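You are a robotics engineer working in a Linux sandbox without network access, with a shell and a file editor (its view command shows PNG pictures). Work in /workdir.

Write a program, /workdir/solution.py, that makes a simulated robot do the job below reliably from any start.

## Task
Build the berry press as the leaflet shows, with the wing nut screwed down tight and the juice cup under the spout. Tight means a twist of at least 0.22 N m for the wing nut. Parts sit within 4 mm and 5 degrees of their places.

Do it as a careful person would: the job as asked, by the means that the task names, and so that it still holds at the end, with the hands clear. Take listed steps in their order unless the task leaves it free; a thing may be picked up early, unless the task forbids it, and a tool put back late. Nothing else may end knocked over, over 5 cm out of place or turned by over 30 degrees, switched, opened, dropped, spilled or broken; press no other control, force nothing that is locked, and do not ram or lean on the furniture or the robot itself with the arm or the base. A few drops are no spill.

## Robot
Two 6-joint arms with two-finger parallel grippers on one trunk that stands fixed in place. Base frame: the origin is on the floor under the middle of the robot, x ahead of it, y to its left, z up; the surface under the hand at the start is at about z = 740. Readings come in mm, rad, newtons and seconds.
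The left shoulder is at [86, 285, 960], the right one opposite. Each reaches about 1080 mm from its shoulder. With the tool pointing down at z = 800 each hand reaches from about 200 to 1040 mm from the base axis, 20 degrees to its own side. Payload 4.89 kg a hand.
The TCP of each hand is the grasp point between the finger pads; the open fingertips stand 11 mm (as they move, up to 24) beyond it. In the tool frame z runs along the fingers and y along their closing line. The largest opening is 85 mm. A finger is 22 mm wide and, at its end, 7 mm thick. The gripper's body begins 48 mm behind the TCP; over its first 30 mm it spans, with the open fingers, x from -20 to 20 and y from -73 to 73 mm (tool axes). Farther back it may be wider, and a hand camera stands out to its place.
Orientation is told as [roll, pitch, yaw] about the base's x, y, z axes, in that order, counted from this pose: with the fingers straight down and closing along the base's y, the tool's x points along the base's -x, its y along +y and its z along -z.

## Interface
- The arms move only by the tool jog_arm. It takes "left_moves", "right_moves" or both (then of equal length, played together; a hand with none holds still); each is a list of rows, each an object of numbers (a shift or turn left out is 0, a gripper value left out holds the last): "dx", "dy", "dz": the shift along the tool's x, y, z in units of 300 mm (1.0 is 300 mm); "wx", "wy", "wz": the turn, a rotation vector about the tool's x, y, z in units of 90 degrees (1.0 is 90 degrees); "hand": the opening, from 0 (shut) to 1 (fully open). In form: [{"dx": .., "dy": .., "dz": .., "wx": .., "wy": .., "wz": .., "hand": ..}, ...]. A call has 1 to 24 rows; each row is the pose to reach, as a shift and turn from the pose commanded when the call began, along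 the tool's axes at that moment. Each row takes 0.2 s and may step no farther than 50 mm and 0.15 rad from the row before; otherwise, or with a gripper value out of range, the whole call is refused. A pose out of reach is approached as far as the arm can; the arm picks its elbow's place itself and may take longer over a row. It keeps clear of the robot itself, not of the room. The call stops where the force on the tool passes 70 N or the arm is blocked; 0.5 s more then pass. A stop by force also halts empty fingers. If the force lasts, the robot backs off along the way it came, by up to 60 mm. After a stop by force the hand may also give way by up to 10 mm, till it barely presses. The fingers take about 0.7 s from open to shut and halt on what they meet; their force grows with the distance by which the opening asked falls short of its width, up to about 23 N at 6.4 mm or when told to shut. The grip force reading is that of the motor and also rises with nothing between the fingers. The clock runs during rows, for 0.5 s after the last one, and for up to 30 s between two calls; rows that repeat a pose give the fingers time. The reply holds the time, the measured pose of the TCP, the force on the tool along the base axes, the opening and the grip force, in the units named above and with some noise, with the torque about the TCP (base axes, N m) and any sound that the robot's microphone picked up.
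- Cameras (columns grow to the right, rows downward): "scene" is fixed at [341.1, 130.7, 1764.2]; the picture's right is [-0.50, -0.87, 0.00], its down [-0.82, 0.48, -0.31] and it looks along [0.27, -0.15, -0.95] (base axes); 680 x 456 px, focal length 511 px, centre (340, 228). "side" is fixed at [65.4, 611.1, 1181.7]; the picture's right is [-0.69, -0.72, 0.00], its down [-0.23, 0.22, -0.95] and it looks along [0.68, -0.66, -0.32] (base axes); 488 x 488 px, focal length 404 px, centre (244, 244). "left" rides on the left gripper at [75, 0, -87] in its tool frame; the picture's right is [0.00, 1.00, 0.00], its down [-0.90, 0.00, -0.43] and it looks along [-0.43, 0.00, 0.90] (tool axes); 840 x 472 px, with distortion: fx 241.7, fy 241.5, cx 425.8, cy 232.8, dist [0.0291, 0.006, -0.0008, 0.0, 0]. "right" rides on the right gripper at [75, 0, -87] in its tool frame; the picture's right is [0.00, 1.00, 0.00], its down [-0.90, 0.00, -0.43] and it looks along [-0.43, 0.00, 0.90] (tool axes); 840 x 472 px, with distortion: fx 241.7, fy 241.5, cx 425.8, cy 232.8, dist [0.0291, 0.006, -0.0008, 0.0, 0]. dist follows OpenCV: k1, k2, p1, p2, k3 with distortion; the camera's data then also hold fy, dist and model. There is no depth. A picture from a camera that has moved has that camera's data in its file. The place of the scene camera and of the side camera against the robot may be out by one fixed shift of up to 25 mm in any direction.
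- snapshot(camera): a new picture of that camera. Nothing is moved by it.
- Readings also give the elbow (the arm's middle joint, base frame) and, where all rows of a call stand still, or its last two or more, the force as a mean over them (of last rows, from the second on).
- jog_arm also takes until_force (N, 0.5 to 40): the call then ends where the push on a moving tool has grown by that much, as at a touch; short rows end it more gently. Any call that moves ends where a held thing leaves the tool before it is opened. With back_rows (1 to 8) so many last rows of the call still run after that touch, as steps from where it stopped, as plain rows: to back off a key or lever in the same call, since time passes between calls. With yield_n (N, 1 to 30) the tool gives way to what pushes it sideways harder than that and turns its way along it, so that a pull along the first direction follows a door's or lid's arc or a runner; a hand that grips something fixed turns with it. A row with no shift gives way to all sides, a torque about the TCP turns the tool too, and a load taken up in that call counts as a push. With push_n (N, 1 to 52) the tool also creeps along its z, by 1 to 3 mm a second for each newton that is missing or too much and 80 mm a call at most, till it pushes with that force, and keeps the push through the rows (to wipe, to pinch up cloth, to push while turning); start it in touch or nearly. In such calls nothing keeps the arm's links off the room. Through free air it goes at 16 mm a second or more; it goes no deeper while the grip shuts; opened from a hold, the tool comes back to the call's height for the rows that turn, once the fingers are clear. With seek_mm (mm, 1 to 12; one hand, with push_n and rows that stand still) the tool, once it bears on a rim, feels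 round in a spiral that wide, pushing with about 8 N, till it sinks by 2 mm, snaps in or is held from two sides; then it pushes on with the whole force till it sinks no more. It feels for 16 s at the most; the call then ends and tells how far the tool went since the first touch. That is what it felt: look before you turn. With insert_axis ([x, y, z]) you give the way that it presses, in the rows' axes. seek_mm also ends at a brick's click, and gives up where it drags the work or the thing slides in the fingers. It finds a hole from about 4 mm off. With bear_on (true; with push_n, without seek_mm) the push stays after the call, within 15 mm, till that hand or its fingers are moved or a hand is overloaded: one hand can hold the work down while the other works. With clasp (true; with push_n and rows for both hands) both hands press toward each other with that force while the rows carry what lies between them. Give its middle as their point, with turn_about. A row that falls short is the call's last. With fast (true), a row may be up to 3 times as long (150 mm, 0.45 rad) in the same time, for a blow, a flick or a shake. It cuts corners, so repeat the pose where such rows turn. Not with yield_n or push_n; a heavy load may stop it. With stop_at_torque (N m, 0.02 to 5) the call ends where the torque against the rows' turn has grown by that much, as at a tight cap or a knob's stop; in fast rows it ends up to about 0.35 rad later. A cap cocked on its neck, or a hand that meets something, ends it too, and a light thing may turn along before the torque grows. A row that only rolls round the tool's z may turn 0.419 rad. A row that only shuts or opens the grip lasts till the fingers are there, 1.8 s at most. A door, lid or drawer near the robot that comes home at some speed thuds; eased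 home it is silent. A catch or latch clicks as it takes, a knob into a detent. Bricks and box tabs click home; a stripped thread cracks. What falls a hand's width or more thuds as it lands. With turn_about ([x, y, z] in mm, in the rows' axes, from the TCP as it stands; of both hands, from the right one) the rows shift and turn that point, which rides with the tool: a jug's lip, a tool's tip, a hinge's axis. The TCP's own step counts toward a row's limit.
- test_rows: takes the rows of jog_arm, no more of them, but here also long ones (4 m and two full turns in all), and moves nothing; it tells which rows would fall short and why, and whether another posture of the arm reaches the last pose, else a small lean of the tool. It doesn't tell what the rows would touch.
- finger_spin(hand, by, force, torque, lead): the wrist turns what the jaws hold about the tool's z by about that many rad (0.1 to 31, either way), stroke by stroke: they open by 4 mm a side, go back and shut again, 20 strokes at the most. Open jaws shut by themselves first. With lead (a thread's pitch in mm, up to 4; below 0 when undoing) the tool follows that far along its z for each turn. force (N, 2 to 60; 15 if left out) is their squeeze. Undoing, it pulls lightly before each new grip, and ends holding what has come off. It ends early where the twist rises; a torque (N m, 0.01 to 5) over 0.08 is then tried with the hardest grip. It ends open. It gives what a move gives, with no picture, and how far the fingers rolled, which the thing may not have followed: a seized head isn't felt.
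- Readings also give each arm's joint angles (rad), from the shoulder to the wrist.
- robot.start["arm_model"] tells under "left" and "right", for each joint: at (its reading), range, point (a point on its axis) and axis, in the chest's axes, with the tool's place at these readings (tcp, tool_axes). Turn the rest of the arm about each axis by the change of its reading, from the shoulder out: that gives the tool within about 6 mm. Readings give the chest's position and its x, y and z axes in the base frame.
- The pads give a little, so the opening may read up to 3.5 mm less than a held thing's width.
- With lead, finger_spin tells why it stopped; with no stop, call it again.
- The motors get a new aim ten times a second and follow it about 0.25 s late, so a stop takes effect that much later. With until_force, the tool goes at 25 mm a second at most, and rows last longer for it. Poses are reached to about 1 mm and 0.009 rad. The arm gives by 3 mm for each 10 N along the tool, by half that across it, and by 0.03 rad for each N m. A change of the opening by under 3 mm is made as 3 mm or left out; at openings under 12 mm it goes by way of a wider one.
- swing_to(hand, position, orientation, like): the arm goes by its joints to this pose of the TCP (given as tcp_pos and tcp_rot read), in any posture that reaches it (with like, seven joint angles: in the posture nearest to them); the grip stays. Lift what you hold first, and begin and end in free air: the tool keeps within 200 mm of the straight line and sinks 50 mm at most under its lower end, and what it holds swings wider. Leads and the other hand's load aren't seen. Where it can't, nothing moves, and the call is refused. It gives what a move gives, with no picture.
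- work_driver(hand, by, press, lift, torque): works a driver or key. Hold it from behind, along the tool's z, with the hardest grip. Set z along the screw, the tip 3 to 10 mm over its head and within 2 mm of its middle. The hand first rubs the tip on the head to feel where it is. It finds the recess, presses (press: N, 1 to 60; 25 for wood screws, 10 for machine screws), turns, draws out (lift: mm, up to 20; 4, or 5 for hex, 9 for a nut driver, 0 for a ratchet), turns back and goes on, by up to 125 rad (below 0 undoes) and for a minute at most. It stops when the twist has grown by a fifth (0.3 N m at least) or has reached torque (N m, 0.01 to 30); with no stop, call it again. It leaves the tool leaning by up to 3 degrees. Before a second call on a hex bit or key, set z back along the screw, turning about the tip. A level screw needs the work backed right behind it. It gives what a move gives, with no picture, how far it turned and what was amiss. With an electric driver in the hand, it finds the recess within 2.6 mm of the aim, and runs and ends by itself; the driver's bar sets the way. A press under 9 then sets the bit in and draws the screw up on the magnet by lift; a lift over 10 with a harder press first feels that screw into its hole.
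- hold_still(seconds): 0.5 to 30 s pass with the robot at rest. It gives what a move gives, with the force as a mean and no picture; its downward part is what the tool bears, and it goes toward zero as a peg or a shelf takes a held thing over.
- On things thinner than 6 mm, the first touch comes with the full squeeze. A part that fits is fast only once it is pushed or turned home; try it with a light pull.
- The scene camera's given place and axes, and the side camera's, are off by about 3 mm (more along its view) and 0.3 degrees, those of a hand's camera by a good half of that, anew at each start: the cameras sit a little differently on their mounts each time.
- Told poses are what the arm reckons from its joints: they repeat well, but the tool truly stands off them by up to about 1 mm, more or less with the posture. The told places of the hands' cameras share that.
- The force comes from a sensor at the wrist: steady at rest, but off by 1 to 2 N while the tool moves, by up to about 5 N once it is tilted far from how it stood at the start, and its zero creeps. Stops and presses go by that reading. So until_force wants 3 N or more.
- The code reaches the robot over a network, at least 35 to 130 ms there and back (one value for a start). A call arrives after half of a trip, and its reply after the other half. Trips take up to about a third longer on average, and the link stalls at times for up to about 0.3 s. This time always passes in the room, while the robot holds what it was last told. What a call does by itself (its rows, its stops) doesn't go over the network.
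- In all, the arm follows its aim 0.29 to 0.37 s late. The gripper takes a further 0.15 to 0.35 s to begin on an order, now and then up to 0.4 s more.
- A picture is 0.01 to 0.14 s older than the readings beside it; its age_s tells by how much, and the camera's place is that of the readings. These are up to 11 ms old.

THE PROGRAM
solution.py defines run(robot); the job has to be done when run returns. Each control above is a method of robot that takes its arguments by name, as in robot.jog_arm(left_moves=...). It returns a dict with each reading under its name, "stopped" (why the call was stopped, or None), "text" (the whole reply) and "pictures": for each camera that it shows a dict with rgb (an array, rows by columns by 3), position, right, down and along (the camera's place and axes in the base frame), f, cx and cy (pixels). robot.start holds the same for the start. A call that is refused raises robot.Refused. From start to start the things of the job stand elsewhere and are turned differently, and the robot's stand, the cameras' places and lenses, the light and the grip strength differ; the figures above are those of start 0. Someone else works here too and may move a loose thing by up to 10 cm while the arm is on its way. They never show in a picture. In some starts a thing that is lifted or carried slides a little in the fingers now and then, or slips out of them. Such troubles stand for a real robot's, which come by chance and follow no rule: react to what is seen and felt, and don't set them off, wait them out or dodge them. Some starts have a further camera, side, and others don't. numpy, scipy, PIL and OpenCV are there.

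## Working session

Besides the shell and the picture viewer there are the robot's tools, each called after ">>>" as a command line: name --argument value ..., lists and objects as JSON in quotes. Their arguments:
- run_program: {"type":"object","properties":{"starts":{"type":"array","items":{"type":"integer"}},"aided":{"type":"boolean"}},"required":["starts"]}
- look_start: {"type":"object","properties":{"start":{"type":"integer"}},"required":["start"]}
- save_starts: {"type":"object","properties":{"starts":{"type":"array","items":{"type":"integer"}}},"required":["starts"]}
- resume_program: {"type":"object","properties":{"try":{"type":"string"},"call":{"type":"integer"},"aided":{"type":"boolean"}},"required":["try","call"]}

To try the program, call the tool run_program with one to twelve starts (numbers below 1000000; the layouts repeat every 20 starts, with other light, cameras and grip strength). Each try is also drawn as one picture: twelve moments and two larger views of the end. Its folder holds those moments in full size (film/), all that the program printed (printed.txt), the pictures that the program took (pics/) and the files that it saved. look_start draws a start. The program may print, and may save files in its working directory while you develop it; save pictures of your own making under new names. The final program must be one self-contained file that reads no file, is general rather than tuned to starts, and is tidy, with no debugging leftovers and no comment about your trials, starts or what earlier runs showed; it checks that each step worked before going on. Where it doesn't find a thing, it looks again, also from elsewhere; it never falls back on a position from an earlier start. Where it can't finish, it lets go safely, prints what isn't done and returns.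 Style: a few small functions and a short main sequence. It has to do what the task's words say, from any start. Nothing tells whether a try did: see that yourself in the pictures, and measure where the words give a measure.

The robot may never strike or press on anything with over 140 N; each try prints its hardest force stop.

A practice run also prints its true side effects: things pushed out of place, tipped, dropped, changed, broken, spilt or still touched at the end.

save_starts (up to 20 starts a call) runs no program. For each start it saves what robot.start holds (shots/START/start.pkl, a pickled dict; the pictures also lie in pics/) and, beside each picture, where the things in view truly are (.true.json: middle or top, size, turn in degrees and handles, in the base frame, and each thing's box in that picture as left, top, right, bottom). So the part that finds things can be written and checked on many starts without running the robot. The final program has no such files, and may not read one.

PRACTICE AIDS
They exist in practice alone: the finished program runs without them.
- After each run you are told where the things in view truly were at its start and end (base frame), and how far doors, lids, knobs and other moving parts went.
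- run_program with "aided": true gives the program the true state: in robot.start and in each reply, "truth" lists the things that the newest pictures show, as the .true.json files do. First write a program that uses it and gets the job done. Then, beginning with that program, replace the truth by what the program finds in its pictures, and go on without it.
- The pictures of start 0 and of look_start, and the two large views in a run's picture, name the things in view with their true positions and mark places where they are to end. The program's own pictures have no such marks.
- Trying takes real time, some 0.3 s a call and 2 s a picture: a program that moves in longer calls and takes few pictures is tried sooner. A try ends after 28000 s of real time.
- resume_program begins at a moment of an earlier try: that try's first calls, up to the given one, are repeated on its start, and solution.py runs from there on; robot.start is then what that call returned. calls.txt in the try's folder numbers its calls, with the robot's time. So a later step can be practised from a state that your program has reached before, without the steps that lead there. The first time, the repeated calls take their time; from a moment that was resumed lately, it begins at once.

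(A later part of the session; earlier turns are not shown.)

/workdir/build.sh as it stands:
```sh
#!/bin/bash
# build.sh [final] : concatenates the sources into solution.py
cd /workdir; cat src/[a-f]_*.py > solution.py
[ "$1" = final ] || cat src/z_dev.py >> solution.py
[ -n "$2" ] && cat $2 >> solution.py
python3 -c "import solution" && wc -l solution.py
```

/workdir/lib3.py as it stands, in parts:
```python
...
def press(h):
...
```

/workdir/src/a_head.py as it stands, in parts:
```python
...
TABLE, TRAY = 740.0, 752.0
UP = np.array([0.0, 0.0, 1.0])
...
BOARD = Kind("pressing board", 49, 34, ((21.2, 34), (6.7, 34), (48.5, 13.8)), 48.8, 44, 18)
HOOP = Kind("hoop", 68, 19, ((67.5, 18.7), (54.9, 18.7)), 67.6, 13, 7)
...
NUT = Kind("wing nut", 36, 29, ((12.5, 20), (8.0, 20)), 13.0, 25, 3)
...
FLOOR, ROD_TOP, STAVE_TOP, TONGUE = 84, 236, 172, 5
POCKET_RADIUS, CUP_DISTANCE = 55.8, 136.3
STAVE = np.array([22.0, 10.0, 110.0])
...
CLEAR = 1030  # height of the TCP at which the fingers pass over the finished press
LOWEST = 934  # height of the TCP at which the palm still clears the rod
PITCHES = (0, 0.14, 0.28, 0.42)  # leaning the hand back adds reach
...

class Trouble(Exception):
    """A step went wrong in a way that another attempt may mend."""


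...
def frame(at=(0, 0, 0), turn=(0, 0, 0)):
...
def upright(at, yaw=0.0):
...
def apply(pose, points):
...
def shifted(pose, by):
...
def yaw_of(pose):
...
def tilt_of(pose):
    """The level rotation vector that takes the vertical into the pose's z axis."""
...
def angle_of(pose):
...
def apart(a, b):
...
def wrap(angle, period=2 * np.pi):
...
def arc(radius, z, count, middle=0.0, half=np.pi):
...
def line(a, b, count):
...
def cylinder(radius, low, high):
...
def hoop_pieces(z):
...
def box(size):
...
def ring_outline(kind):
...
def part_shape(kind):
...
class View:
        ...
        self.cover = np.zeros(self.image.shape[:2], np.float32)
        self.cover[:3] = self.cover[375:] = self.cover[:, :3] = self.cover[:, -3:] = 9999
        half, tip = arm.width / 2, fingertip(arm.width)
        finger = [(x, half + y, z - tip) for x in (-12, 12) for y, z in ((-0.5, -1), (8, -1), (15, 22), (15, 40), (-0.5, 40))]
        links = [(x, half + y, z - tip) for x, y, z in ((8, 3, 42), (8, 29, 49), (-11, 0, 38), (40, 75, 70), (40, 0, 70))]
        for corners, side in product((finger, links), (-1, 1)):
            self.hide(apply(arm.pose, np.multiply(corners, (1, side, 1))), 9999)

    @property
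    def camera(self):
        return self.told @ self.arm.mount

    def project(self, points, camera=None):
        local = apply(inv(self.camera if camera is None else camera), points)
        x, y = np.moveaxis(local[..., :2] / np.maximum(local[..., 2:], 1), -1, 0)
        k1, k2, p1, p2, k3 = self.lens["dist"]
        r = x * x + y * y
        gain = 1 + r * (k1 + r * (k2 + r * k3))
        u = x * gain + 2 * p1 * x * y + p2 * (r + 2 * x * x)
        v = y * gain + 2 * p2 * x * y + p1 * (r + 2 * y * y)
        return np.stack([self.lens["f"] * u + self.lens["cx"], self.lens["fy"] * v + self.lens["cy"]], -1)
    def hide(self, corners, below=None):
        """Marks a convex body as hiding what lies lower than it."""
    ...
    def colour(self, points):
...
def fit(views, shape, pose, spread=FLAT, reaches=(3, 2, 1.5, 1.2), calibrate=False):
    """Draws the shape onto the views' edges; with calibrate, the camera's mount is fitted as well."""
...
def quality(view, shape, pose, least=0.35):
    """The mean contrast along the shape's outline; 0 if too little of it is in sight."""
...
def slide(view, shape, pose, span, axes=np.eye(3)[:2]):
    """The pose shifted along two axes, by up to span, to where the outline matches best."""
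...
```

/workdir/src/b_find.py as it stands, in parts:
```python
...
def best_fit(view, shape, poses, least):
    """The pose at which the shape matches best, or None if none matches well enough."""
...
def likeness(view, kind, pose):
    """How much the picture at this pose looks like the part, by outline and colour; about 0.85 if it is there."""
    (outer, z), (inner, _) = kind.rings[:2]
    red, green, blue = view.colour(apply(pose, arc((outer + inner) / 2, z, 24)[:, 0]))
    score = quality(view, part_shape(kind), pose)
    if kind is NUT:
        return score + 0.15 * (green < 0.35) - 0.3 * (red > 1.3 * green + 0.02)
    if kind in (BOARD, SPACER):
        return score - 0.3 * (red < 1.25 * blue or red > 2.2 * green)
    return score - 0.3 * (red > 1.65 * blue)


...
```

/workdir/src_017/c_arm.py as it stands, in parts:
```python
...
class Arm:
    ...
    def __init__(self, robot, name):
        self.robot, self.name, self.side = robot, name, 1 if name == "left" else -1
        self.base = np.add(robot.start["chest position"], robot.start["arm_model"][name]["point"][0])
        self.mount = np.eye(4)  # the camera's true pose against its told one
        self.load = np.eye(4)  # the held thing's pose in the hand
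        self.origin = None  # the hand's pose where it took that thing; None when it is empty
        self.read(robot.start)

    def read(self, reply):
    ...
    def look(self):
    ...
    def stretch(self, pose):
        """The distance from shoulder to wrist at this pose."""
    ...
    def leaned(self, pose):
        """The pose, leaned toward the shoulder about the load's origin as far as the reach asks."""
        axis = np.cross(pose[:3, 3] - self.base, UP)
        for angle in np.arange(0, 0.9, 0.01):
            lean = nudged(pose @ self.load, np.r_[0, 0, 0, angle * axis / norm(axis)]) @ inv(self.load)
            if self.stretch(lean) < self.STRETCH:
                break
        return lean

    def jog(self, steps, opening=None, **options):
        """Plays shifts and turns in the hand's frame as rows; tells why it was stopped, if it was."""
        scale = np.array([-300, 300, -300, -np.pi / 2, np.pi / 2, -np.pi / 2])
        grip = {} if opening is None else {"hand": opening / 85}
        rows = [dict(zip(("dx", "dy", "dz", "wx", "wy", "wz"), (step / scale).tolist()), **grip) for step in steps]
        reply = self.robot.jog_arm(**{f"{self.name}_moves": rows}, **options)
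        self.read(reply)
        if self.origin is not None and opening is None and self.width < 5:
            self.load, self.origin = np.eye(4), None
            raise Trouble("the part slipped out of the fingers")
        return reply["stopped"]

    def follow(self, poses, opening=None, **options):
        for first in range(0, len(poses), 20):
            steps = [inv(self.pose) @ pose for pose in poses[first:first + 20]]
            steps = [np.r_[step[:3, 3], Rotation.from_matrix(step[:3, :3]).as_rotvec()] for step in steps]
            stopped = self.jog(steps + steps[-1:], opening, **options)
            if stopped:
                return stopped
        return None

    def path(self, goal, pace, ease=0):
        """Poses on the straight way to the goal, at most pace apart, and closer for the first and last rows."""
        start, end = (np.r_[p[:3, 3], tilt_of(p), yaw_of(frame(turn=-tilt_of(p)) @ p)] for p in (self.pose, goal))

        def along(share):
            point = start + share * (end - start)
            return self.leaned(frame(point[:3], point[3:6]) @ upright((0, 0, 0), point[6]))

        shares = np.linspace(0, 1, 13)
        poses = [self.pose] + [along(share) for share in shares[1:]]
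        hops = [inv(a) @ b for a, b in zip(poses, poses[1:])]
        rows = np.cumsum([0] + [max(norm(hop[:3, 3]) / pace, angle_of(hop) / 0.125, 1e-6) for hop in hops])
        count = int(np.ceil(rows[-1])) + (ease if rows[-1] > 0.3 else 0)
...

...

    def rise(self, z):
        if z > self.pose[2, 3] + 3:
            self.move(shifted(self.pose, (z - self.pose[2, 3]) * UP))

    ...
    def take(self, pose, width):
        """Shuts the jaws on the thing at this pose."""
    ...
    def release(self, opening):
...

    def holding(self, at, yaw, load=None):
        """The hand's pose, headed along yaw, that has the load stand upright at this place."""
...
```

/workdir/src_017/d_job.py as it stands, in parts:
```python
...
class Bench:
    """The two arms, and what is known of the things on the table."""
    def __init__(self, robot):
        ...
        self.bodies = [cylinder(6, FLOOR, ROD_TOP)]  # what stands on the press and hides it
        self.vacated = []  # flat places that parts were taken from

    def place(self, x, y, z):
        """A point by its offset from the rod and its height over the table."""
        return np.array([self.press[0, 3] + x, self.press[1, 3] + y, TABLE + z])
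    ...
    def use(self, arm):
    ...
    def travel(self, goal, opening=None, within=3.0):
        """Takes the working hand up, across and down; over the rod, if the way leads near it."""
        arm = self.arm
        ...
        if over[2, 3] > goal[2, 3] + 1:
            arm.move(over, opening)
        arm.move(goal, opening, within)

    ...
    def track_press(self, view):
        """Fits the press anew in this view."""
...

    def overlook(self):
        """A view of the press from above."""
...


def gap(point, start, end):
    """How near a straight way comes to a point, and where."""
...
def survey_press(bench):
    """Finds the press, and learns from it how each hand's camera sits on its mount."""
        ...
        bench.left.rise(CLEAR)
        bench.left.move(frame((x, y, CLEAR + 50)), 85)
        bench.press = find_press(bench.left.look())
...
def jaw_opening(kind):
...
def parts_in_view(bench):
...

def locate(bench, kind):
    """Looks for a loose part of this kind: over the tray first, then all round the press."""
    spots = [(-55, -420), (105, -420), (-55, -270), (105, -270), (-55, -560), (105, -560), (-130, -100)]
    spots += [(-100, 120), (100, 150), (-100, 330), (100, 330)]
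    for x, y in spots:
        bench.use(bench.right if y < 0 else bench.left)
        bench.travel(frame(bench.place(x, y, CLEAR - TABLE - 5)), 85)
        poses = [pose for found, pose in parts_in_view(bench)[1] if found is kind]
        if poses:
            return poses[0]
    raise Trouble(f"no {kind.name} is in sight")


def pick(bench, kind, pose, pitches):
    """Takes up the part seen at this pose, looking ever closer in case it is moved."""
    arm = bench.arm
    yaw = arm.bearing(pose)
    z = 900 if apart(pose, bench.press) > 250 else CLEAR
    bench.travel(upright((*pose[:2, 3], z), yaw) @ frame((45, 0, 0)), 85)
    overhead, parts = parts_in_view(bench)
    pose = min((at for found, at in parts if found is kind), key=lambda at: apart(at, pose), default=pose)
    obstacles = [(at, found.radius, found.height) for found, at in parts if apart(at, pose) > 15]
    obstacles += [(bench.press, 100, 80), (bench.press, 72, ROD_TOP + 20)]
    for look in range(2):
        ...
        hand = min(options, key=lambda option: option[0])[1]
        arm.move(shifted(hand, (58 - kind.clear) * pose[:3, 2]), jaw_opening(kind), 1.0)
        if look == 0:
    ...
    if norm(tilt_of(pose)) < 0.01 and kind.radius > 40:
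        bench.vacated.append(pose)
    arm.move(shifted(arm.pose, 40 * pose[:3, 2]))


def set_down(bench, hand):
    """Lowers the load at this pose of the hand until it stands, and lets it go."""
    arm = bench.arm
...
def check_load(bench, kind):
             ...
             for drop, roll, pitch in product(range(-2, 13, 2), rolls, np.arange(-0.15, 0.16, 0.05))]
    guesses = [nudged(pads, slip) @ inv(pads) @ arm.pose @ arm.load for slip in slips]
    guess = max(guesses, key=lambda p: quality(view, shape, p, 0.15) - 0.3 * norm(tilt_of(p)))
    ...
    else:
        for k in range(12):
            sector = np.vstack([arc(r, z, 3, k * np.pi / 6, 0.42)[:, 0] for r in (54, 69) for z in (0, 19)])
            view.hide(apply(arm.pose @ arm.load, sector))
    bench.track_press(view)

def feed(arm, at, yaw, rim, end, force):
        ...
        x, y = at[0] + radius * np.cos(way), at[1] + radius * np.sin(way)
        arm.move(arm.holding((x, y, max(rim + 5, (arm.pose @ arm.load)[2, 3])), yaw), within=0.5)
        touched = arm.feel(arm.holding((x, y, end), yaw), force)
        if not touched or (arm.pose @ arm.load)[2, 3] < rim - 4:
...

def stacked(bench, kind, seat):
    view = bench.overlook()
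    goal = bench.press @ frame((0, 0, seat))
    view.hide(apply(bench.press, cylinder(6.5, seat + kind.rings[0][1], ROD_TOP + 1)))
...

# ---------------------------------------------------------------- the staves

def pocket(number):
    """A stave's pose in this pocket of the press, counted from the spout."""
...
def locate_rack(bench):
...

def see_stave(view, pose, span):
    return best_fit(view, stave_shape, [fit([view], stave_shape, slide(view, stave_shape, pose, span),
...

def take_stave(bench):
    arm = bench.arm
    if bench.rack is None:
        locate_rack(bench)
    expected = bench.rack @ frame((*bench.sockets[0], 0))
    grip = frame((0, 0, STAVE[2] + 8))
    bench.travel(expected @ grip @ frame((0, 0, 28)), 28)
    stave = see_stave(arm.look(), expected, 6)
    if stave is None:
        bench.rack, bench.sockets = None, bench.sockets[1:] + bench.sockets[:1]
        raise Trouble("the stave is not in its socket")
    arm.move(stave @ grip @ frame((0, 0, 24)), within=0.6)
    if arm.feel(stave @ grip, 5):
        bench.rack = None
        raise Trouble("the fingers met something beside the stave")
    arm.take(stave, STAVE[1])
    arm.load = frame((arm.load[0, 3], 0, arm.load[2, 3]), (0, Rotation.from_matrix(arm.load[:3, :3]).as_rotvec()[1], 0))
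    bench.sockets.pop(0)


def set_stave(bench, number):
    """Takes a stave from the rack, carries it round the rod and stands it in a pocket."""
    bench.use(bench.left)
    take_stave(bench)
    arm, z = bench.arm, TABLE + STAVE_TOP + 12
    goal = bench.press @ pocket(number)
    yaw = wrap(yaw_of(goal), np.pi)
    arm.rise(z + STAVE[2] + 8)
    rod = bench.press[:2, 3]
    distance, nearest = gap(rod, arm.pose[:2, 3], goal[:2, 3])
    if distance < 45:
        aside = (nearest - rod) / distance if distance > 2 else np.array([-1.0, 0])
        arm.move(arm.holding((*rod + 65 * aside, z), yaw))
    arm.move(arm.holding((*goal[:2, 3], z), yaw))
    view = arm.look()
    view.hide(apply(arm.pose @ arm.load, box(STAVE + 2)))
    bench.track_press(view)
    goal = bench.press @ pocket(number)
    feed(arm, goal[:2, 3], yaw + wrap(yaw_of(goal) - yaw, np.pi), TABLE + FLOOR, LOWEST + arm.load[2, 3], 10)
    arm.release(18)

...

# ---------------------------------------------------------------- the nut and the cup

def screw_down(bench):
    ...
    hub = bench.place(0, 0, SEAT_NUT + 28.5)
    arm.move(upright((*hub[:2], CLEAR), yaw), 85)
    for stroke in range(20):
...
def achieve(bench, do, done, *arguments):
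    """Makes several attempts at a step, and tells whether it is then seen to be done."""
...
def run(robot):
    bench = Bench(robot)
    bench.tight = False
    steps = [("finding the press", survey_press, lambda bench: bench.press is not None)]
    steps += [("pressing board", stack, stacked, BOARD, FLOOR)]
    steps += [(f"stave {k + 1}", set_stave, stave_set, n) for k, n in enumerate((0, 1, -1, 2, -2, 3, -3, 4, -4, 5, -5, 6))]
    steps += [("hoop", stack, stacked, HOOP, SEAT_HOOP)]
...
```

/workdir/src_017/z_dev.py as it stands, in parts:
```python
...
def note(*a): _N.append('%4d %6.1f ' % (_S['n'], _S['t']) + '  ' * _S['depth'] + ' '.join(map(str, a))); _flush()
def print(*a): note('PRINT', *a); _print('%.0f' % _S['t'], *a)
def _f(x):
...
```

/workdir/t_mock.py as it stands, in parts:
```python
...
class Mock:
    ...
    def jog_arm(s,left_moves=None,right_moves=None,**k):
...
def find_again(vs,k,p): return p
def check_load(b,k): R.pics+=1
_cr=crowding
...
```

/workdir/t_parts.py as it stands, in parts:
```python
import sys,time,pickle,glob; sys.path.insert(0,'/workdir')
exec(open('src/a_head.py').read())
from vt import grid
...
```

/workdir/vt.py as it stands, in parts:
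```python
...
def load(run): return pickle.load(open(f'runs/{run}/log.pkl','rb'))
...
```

View /tmp/a.png

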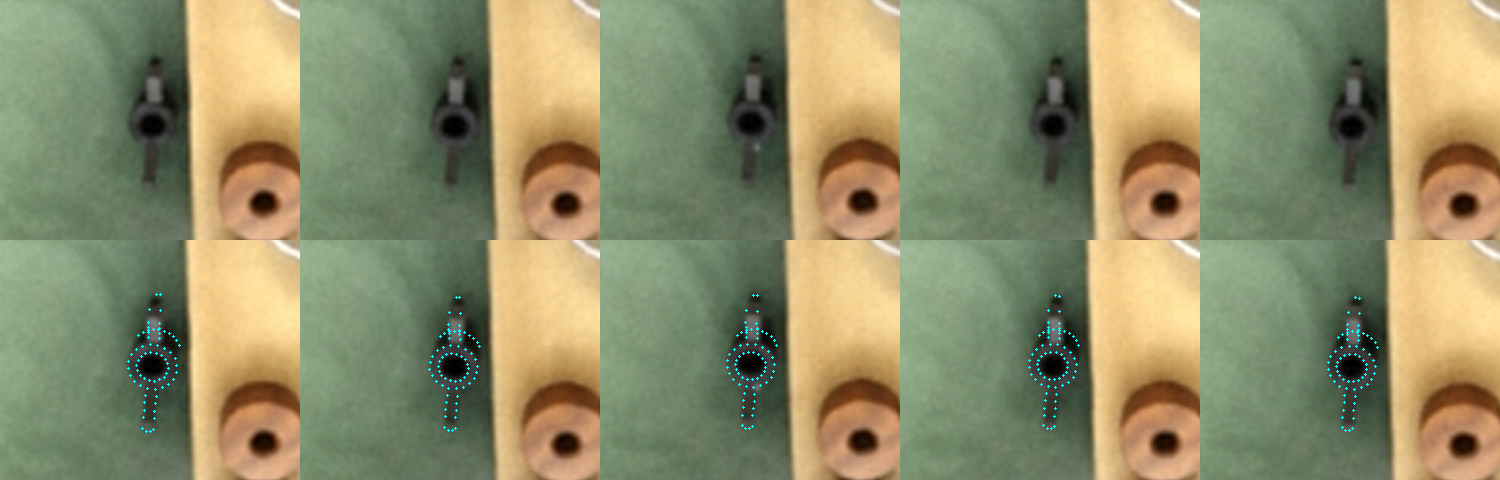

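```bash
cd /workdir && python3 - <<'E'
def sub(f,a,b,c=1):
    s=open(f).read(); assert a in s,(f,a); open(f,'w').write(s.replace(a,b,c))
def between(f,a,b,new):
    s=open(f).read(); i=s.index(a); j=s.index(b,i) if b else len(s); open(f,'w').write(s[:i]+new+s[j:])
A='src/a_head.py'; B='src/b_find.py'; C='src/c_arm.py'; D='src/d_job.py'
sub(B,'''        return score + 0.15 * (green < 0.35) - 0.3 * (red > 1.3 * green + 0.02)
''','''        ground = view.colour(apply(pose, arc(24, 0, 24)[:, 0]))[1]
        return score + 0.26 * (green < 0.65 * ground) - 0.3 * (red > 1.3 * green + 0.02)
''')
open(B,'a').write('''def see_stave(view, pose, span, least=0.4):
    """Fits an upright stave near this pose; None if there is none."""
    guess = slide(view, stave_shape, pose, span)
    return best_fit(view, stave_shape, [fit([view], stave_shape, guess, (2, 2, 0, 0, 0, 0.03), (2, 1.5, 1.2))], least)


def see_held_stave(view, pose):
    """How a stave has slid or swung between the pads, by the edges of its two ends."""
    pads = frame((0, 0, STAVE[2] - 8))
    ends = [line((x, -5, z), (x, 5, z), 3) for x, z in ((-11, 0.2), (-10.8, 109.8), (10.8, 109.8))]
    face = [line((-11, -5, z), (-11, 5, z), 1) for z in (5, 9, 13)]
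    strokes = apply(inv(pads), np.vstack(ends + face))
    trials = np.array(list(product(np.arange(-2.5, 2.6, 0.5), [0], range(-14, 7), [0], np.arange(-0.13, 0.131, 0.005), [0])))
    moved = strokes + trials[:, None, None, :3] + np.cross(trials[:, None, None, 3:], strokes)
    contrast = view.contrast(apply(pose @ pads, moved))
    scores = contrast[:, :9].mean(1) - 0.3 * contrast[:, 9:].max(1).clip(0)
    best = trials[np.argmax(scores - abs(trials) @ (0.03, 0, 0.004, 0, 1, 0) - 0.15 * (trials[:, 2] != 0))]
    foot = apply(inv(pads), np.vstack(ends[:1] + [line((-11, y, 0), (-11, y, 60), 4) for y in (-4.9, 4.9)]))
    guess = pose @ pads @ frame(best[:3], best[3:])
    return fit([view], lambda eye: foot, guess, (0, 0, 0, 0.01, 0.01, 0), (1.5, 1.2)) @ inv(pads)


''')
sub(A,'''class Trouble(Exception):
    """A step went wrong in a way that another attempt may mend."""
''','''class Trouble(Exception):
    """A step went wrong in a way that another attempt may mend."""
''')
sub(C,'''        self.origin = None  # the hand's pose where it took that thing; None when it is empty
''','''        self.origin = None  # the hand's pose where it took that thing; None when it is empty
        self.lost = None  # where a thing last slipped from the fingers
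''')
between(C,'        reply = self.robot.jog_arm(','    def follow(','''        try:
            reply = self.robot.jog_arm(**{f"{self.name}_moves": rows}, **options)
        except self.robot.Refused as refusal:
            raise Trouble(f"a move was refused: {refusal}")
        self.read(reply)
        if self.origin is not None and (self.width < 5 or "left the tool" in (reply["stopped"] or "")):
            self.lost, self.load, self.origin = self.pose @ self.load, np.eye(4), None
            raise Trouble("the part slipped out of the fingers")
        return reply["stopped"]

''')
between(C,'    def path(','    def rise(','''    def coordinates(self, pose):
        """Place, tilt and yaw; the yaw is counted so that it never runs through the wrist's stop."""
        yaw, bearing = yaw_of(frame(turn=-tilt_of(pose)) @ pose), self.bearing(pose)
        return np.r_[pose[:3, 3], tilt_of(pose), bearing + wrap(yaw - bearing)]

    def path(self, goals, pace, ease=0):
        """Poses on the straight ways from goal to goal, at most pace apart, and closer at both ends."""
        knots = np.array([self.coordinates(pose) for pose in [self.pose] + goals])

        def along(share):
            point = np.array([np.interp(share, range(len(knots)), column) for column in knots.T])
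            return self.leaned(frame(point[:3], point[3:6]) @ upright((0, 0, 0), point[6]))

        shares = np.linspace(0, len(goals), 12 * len(goals) + 1)
        poses = [self.pose] + [along(share) for share in shares[1:]]
        hops = [inv(a) @ b for a, b in zip(poses, poses[1:])]
        rows = np.cumsum([0] + [max(norm(hop[:3, 3]) / pace, angle_of(hop) / 0.125, 1e-6) for hop in hops])
        count = int(np.ceil(rows[-1])) + (ease if rows[-1] > 0.3 else 0)
        speed = np.minimum(np.minimum(np.arange(count), np.arange(count)[::-1]) + 0.5, max(ease, 0.5))
        return [along(share) for share in np.interp(np.cumsum(speed) / speed.sum() * rows[-1], rows, shares)]

    def move(self, *goals, opening=None, within=3.0):
        """Moves through free air, gently with a load, and corrects what the load's origin is then off by."""
        poses = self.path(list(goals), 45 if self.origin is None else 26, 2)
        stopped = self.follow(poses, opening)
        for _ in range(3):
            miss = (poses[-1] @ self.load - self.pose @ self.load)[:3, 3]
            if stopped or norm(miss) > 25:
                raise Trouble(f"the {self.name} arm did not get where it was sent: {stopped}")
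            if norm(miss) < within:
                return
            stopped = self.follow([shifted(self.pose, miss)])

    def feel(self, goal, force, pace=5):
        """Moves slowly, and stops at a touch of this force; tells whether it touched."""
        return bool(self.follow(self.path([goal], pace), until_force=force))

''')
sub(C,'''            if self.stretch(lean) < self.STRETCH:
                break
        return lean
''','''            if self.stretch(lean) < self.STRETCH:
                return lean
        raise Trouble(f"the way leads out of the {self.name} arm's reach")
''')
sub(C,'''    def holding(''','''    @property
    def held(self):
        return self.pose @ self.load

    def holding(''')
s=open(D).read()
s=s.replace('(arm.pose @ arm.load)','arm.held').replace('arm.pose @ arm.load','arm.held')
s=s.replace('arm.move(over, opening)','arm.move(over, opening=opening)').replace('arm.move(goal, opening, within)','arm.move(goal, opening=opening, within=within)')
s=s.replace('bench.left.move(frame((x, y, CLEAR + 50)), 85)','bench.left.move(frame((x, y, CLEAR + 50)), opening=85)')
s=s.replace('jaw_opening(kind), 1.0)','opening=jaw_opening(kind), within=1.0)').replace('arm.move(upright((*hub[:2], CLEAR), yaw), 85)','arm.move(upright((*hub[:2], CLEAR), yaw), opening=85)')
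s=s.replace('''        for k in range(12):
            sector = np.vstack([arc(r, z, 3, k * np.pi / 6, 0.42)[:, 0] for r in (54, 69) for z in (0, 19)])
            view.hide(apply(arm.held, sector))
''','''        for piece in hoop_pieces(0):
            view.hide(apply(arm.held, piece))
''')
open(D,'w').write(s)
sub(D,'''        self.vacated = []  # flat places that parts were taken from
''','''        self.vacated = []  # flat places that parts were taken from
        self.top = None  # the pose of the part last seen in its seat
        self.tight = False
''')
sub(D,"    bench.tight = False\n    steps","    steps")
between(D,'    def overlook(self):','def gap(','''    def overlooks(self):
        """Views of the press from above, each from another side."""
        arm = self.arm
        for turn in (0, 0.9, -0.9):
            if turn or apart(arm.pose, self.press) > 80:
                self.travel(upright(self.place(0, 0, CLEAR - TABLE), arm.bearing(self.press) + turn))
            arm.rise(CLEAR)
            view = arm.look()
            self.track_press(view)
            yield view


''')
between(D,'def locate(bench, kind):','def pick(','''def locate(bench, kind):
    """Looks for a loose part of this kind: over the tray first, then all round the press.

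    A second view from aside tells a real part from its drawing on the leaflet.
    """
    spots = [(-55, -420), (105, -420), (-55, -270), (105, -270), (-55, -560), (105, -560), (-130, -100)]
    spots = [(x, y, 285) for x, y in spots + [(-100, 120), (100, 150), (-100, 330), (100, 330)]]
    spots += [(x, y, 200) for y in (-300, -450, -600) for x in (-120, 0, 105)]
    for x, y, z in spots:
        bench.use(bench.right if y < 0 else bench.left)
        bench.travel(frame(bench.place(x, y, z)), 85)
        view, parts = parts_in_view(bench)
        poses = [pose for found, pose in parts if found is kind]
        if poses:
            bench.travel(frame(bench.place(x - 20, y + np.copysign(70, poses[0][1, 3] - view.tool[1, 3]), z)))
            views = [view, bench.arm.look()]
            for pose in (settle(views, kind, pose) for pose in poses):
                if min(likeness(view, kind, pose) for view in views) > 0.6:
                    return pose
    raise Trouble(f"no {kind.name} is in sight")


''')
sub(D,'''        bench.vacated.append(pose)
    arm.move(shifted(arm.pose, 40 * pose[:3, 2]))
''','''        bench.vacated.append(pose)
    if apart(pose, bench.press) < 128 + kind.radius:  # out from under the spout or the rim
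        arm.move(shifted(arm.pose, 3 * UP))
        arm.feel(shifted(arm.pose, 25 * (pose - bench.press)[:3, 3] * (1, 1, 0) / apart(pose, bench.press)), 5)
    arm.move(shifted(arm.pose, 40 * pose[:3, 2]))
''')
sub(D,"yaw), within=0.5)\n        touched","yaw), within=0.8)\n        touched")
between(D,'def stacked(','# ---------------------------------------------------------------- the staves','''def see_seated(view, kind, goal):
    """The part's pose, if it is seen to sit on the rod at this goal."""
    view.hide(apply(goal, cylinder(6.5, kind.rings[0][1], TABLE + ROD_TOP + 1 - goal[2, 3])))
    shape = part_shape(kind) if kind is NUT else lambda eye: ring_outline(kind)
    turns = np.arange(0, np.pi, 0.08) if kind is NUT else [0]
    guesses = [goal @ upright(rise * UP, turn) for rise, turn in product(range(-4, 13, 2), turns)]
    guess = max(guesses, key=lambda pose: quality(view, shape, pose, 0.15))
    pose = best_fit(view, shape, [fit([view], shape, guess, (1, 1, 2, 0.03, 0.03, 0.05 * (kind is NUT)))], 0.46)
    if pose is not None and apart(pose, goal) < 3 and abs(pose - goal)[2, 3] < 4 + kind.radius / 15:
        return pose if norm(tilt_of(pose)) < 0.08 else None
    return None


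def stacked(bench, kind, seat):
    for view in bench.overlooks():
        pose = see_seated(view, kind, bench.press @ frame((0, 0, seat)))
        if pose is not None:
            bench.top = pose
            bench.bodies += hoop_pieces(seat) if kind is HOOP else [cylinder(kind.foot + 1, seat, seat + kind.rings[0][1])]
            return True
    return False


''')
between(D,'def see_stave(','def take_stave','')
between(D,'def take_stave(','# ---------------------------------------------------------------- the nut and the cup','''def take_stave(bench):
    arm = bench.arm
    if not bench.sockets:
        raise Trouble("no stave is left in the rack")
    if bench.rack is None:
        locate_rack(bench)
    expected = bench.rack @ frame((*bench.sockets[0], 0))
    grip = frame((0, 0, STAVE[2] + 8))
    bench.travel(expected @ grip @ frame((0, 0, 28)), 28)
    stave = see_stave(arm.look(), expected, 6)
    if stave is None:
        bench.rack, bench.sockets = None, bench.sockets[1:] + bench.sockets[:1]
        raise Trouble("the stave is not in its socket")
    arm.move(stave @ grip @ frame((0, 0, 24)), within=1.0)
    if arm.feel(stave @ grip, 5):
        bench.rack = None
        raise Trouble("the fingers met something beside the stave")
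    arm.take(stave, STAVE[1])
    arm.load = frame((arm.load[0, 3], 0, arm.load[2, 3]), (0, Rotation.from_matrix(arm.load[:3, :3]).as_rotvec()[1], 0))
    bench.sockets.pop(0)


def carry_round(bench, goal, yaw, radius):
    """Carries a stave low, outside the ring of pockets, to the side of the press where its goal lies."""
    arm, here = bench.arm, bench.arm.held
    low, high = TRAY + 40, TABLE + FLOOR + 18
    first = np.arctan2(*(here - bench.press)[1::-1, 3])
    sweep = wrap(np.arctan2(*(goal - bench.press)[1::-1, 3]) - first)
    way = [(*here[:2, 3], low), (here[0, 3], bench.press[1, 3] + 140, low)] if here[1, 3] > bench.press[1, 3] + 165 else []
    way += [(*(way[-1][:2] if way else here[:2, 3]), high)]
    arm.move(arm.holding(way[0], yaw_of(arm.pose)))
    goals = [arm.holding(at, yaw_of(arm.pose)) for at in way[1:]]
    for share in np.linspace(0, 1, int(abs(sweep) / 0.3) + 2):
        angle = first + share * sweep
        at = bench.place(radius * np.cos(angle), radius * np.sin(angle), high - TABLE)
        goals.append(arm.holding(at, yaw_of(arm.pose) + share * (yaw - yaw_of(arm.pose))))
    arm.move(*goals)


def sink_stave(arm, at, yaw):
    """Lowers the stave into its pocket, stirring it if it catches in the funnel; tells whether it is in."""
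    rim = TABLE + FLOOR
    arm.move(arm.holding((*at, rim + 18), yaw), within=0.9)
    end = arm.holding((*at, LOWEST + arm.load[2, 3]), yaw)
    if arm.feel(end, 5) and arm.held[2, 3] > rim - 6:
        caught = arm.held[2, 3]
        stir = [np.r_[min(a, 2.5) * np.cos(a), min(a, 2.5) * np.sin(a), -4, 0, 0, 0] for a in np.arange(1, 19) * np.pi / 6]
        arm.jog(stir + [np.r_[0, 0, -4, 0, 0, 0]] * 2)
        if caught - arm.held[2, 3] < 2.5:
            if abs(caught - rim) < 7:
                arm.load = arm.load @ frame((0, 0, rim - 0.5 - arm.held[2, 3]))
            return False
        arm.feel(shifted(arm.pose, (LOWEST - arm.pose[2, 3]) * UP), 6)
    return arm.held[2, 3] < rim - 4.5


def set_stave(bench, number):
    """Takes a stave from the rack, carries it round the press and stands it in a pocket."""
    bench.use(bench.left)
    take_stave(bench)
    arm, outside = bench.arm, pocket(number) @ frame((0, -22, 40))
    yaw = wrap(yaw_of(bench.press @ outside), np.pi)
    carry_round(bench, bench.press @ outside, yaw, POCKET_RADIUS + 22)
    for attempt in range(8):
        view = arm.look()
        arm.load = inv(arm.pose) @ see_held_stave(view, arm.held)
        view.hide(apply(arm.held, box(STAVE + 2)))
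        bench.track_press(view)
        goal = bench.press @ pocket(number)
        aside = 1.3 * (attempt > 1) * np.array([np.cos(2.4 * attempt), np.sin(2.4 * attempt)])
        if sink_stave(arm, goal[:2, 3] + aside, yaw + wrap(yaw_of(goal) - yaw, np.pi)):
            return arm.release(18)
        arm.move(shifted(arm.pose, 24 * UP))
        arm.move(arm.holding((bench.press @ outside)[:3, 3], yaw))
    raise Trouble("the stave does not go in")


def stave_set(bench, number):
    for view in bench.overlooks():
        goal = bench.press @ pocket(number)
        pose = see_stave(view, goal, 8, 0.6)
        if pose is not None and apart(pose, goal) < 3.5:
            bench.bodies.append(apply(pocket(number) @ frame((0, 0, 22)), box(STAVE + (2, 2, -22))))
            return True
    return False


''')
sub(D,"    bench.overlook()\n","    next(bench.overlooks())\n")
sub(D,"(0, 1, -1, 2, -2, 3, -3, 4, -4, 5, -5, 6)","(6, 5, 7, 4, 8, 3, 9, 2, 10, 1, 11, 0)")
sub(A,"LOWEST = 934","LOWEST = 933")
E
grep -h "fit v.* stave_ .* 802" runs/017*/notes.txt | awk '{print $6}' | sort -n | tr '\n' ' '; grep -n "def hide" -A8 src/a_head.py | head -3
sed -i 's/^def check_load(b,k): R.pics+=1/def check_load(b,k): R.pics+=1\ndef see_held_stave(v,p): return p\ndef settle(vs,k,p): return p\ndef likeness(v,k,p): return 1/' t_mock.py; python3 t_mock.py 0 1 12
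```

```text
0.31 0.39 0.78 0.78 0.82 0.83 0.84 0.85 0.85 0.85 0.85 0.86 0.86 0.86 0.87 0.87 0.87 0.87 0.87 0.87 0.88 0.88 0.89 0.89 0.90 0.90 0.90 0.90 0.91 0.91 0.91 0.92 0.92 0.92 0.92 0.93 0.94 0.94 0.94 0.94 0.95 0.95 0.95 0.95 0.96 0.96 0.97 0.97 0.97 0.97 0.97 0.97 0.97 0.97 0.98 0.98 0.98 0.98 0.98 0.99 229:    def hide(self, corners, below=None):
230-        """Marks a convex body as hiding what lies lower than it."""
231-        mask = np.zeros(self.cover.shape, np.uint8)
The press is built.
0 sim 828 calls 379 pics 107 cpu 2.3 (np.float64(12.5), "stack['washer', 202]")
The press is built.
1 sim 965 calls 427 pics 115 cpu 3.3 (np.float64(12.5), "stack['washer', 202]")
The press is built.
12 sim 837 calls 379 pics 107 cpu 2.9 (np.float64(12.8), "stack['washer', 202]")
```

```bash
cd /workdir && cat > x_drop.py <<'E'

_D = {'k': None}
def _dropper(robot):
    jog = robot.jog_arm
    def call(**kw):
        key = 'left_moves' if 'left_moves' in kw else 'right_moves'
        if _D['k'] is not None:
            rows = kw[key]
            if _D['k'] < len(rows) - 1:
                k = _D['k']; _D['k'] = None
                kw[key] = rows[:k] + [dict(r, hand=_D['open']) for r in rows[k:k + 4]]
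                r = jog(**kw); r['stopped'] = 'the held thing left the tool'
                return r
            _D['k'] -= len(rows)
        return jog(**kw)
    robot.jog_arm = call
E
cat x_drop.py > x_exp.py; cat >> x_exp.py <<'E'
def _run(robot):
    _dropper(robot)
    bench = Bench(robot)
    survey_press(bench)
    rng = np.random.default_rng(int(bench.press[0, 3] * 100))
    radius = (78, 106)[int(rng.integers(2))]
    note('RADIUS', radius)
    achieve(bench, stack, stacked, BOARD, FLOOR)
    first = int(rng.integers(0, 7)); drops = 0
    global carry_round
    carry = carry_round
    for k, n in enumerate((6, 5, 7, 4, 8, 3, 9, 2, 10, 1, 11, 0)):
        def carry_round(b, goal, yaw, r):
            _D.update(k=int(rng.integers(4, 15 + k * 1.6)) if k >= first else None, open=0.3)
            try: carry(b, goal, yaw, radius); 
            finally: _D['k'] = None
            b.arm.move(b.arm.holding(goal[:3, 3], yaw))
        try:
            set_stave(bench, n); note('SET', stave_set(bench, n))
        except Trouble as e:
            print(e)
            arm = bench.left
            if arm.lost is None: break
            drop = arm.lost; arm.lost = None; drops += 1
            arm.rise(CLEAR); ns = []
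            for dx, dy in ((40, 0), (110, 70), (110, -70), (-30, 0)):
                arm.move(frame((drop[0, 3] + dx, drop[1, 3] + dy, CLEAR)), opening=85); ns.append(arm.look().n)
            st = {tuple(t['centre']): t for r in _T[-8:] for t in r.get('truth') or [] if t['name'] == 'stave' and t['tilt'] > 3}
            note('DROP', _f(shifted(drop, -bench.place(0, 0, -TABLE))), ns, _f(bench.press), _f(bench.rack), len(bench.sockets), [b.mean(0).round().tolist() for b in bench.bodies[2:]].__len__())
            bad = False
            for t in st.values():
                rel = np.array(t['centre'][:2]) - bench.press[:2, 3]
                note('   stray', rel.round(), 'r %.0f' % norm(rel), t)
                bad |= norm(rel) < 150 and t['foot_top_z'][1] > 833
            if bad or drops >= 3: break
E
./build.sh dev x_exp.py
```

```text
1251 solution.py
```

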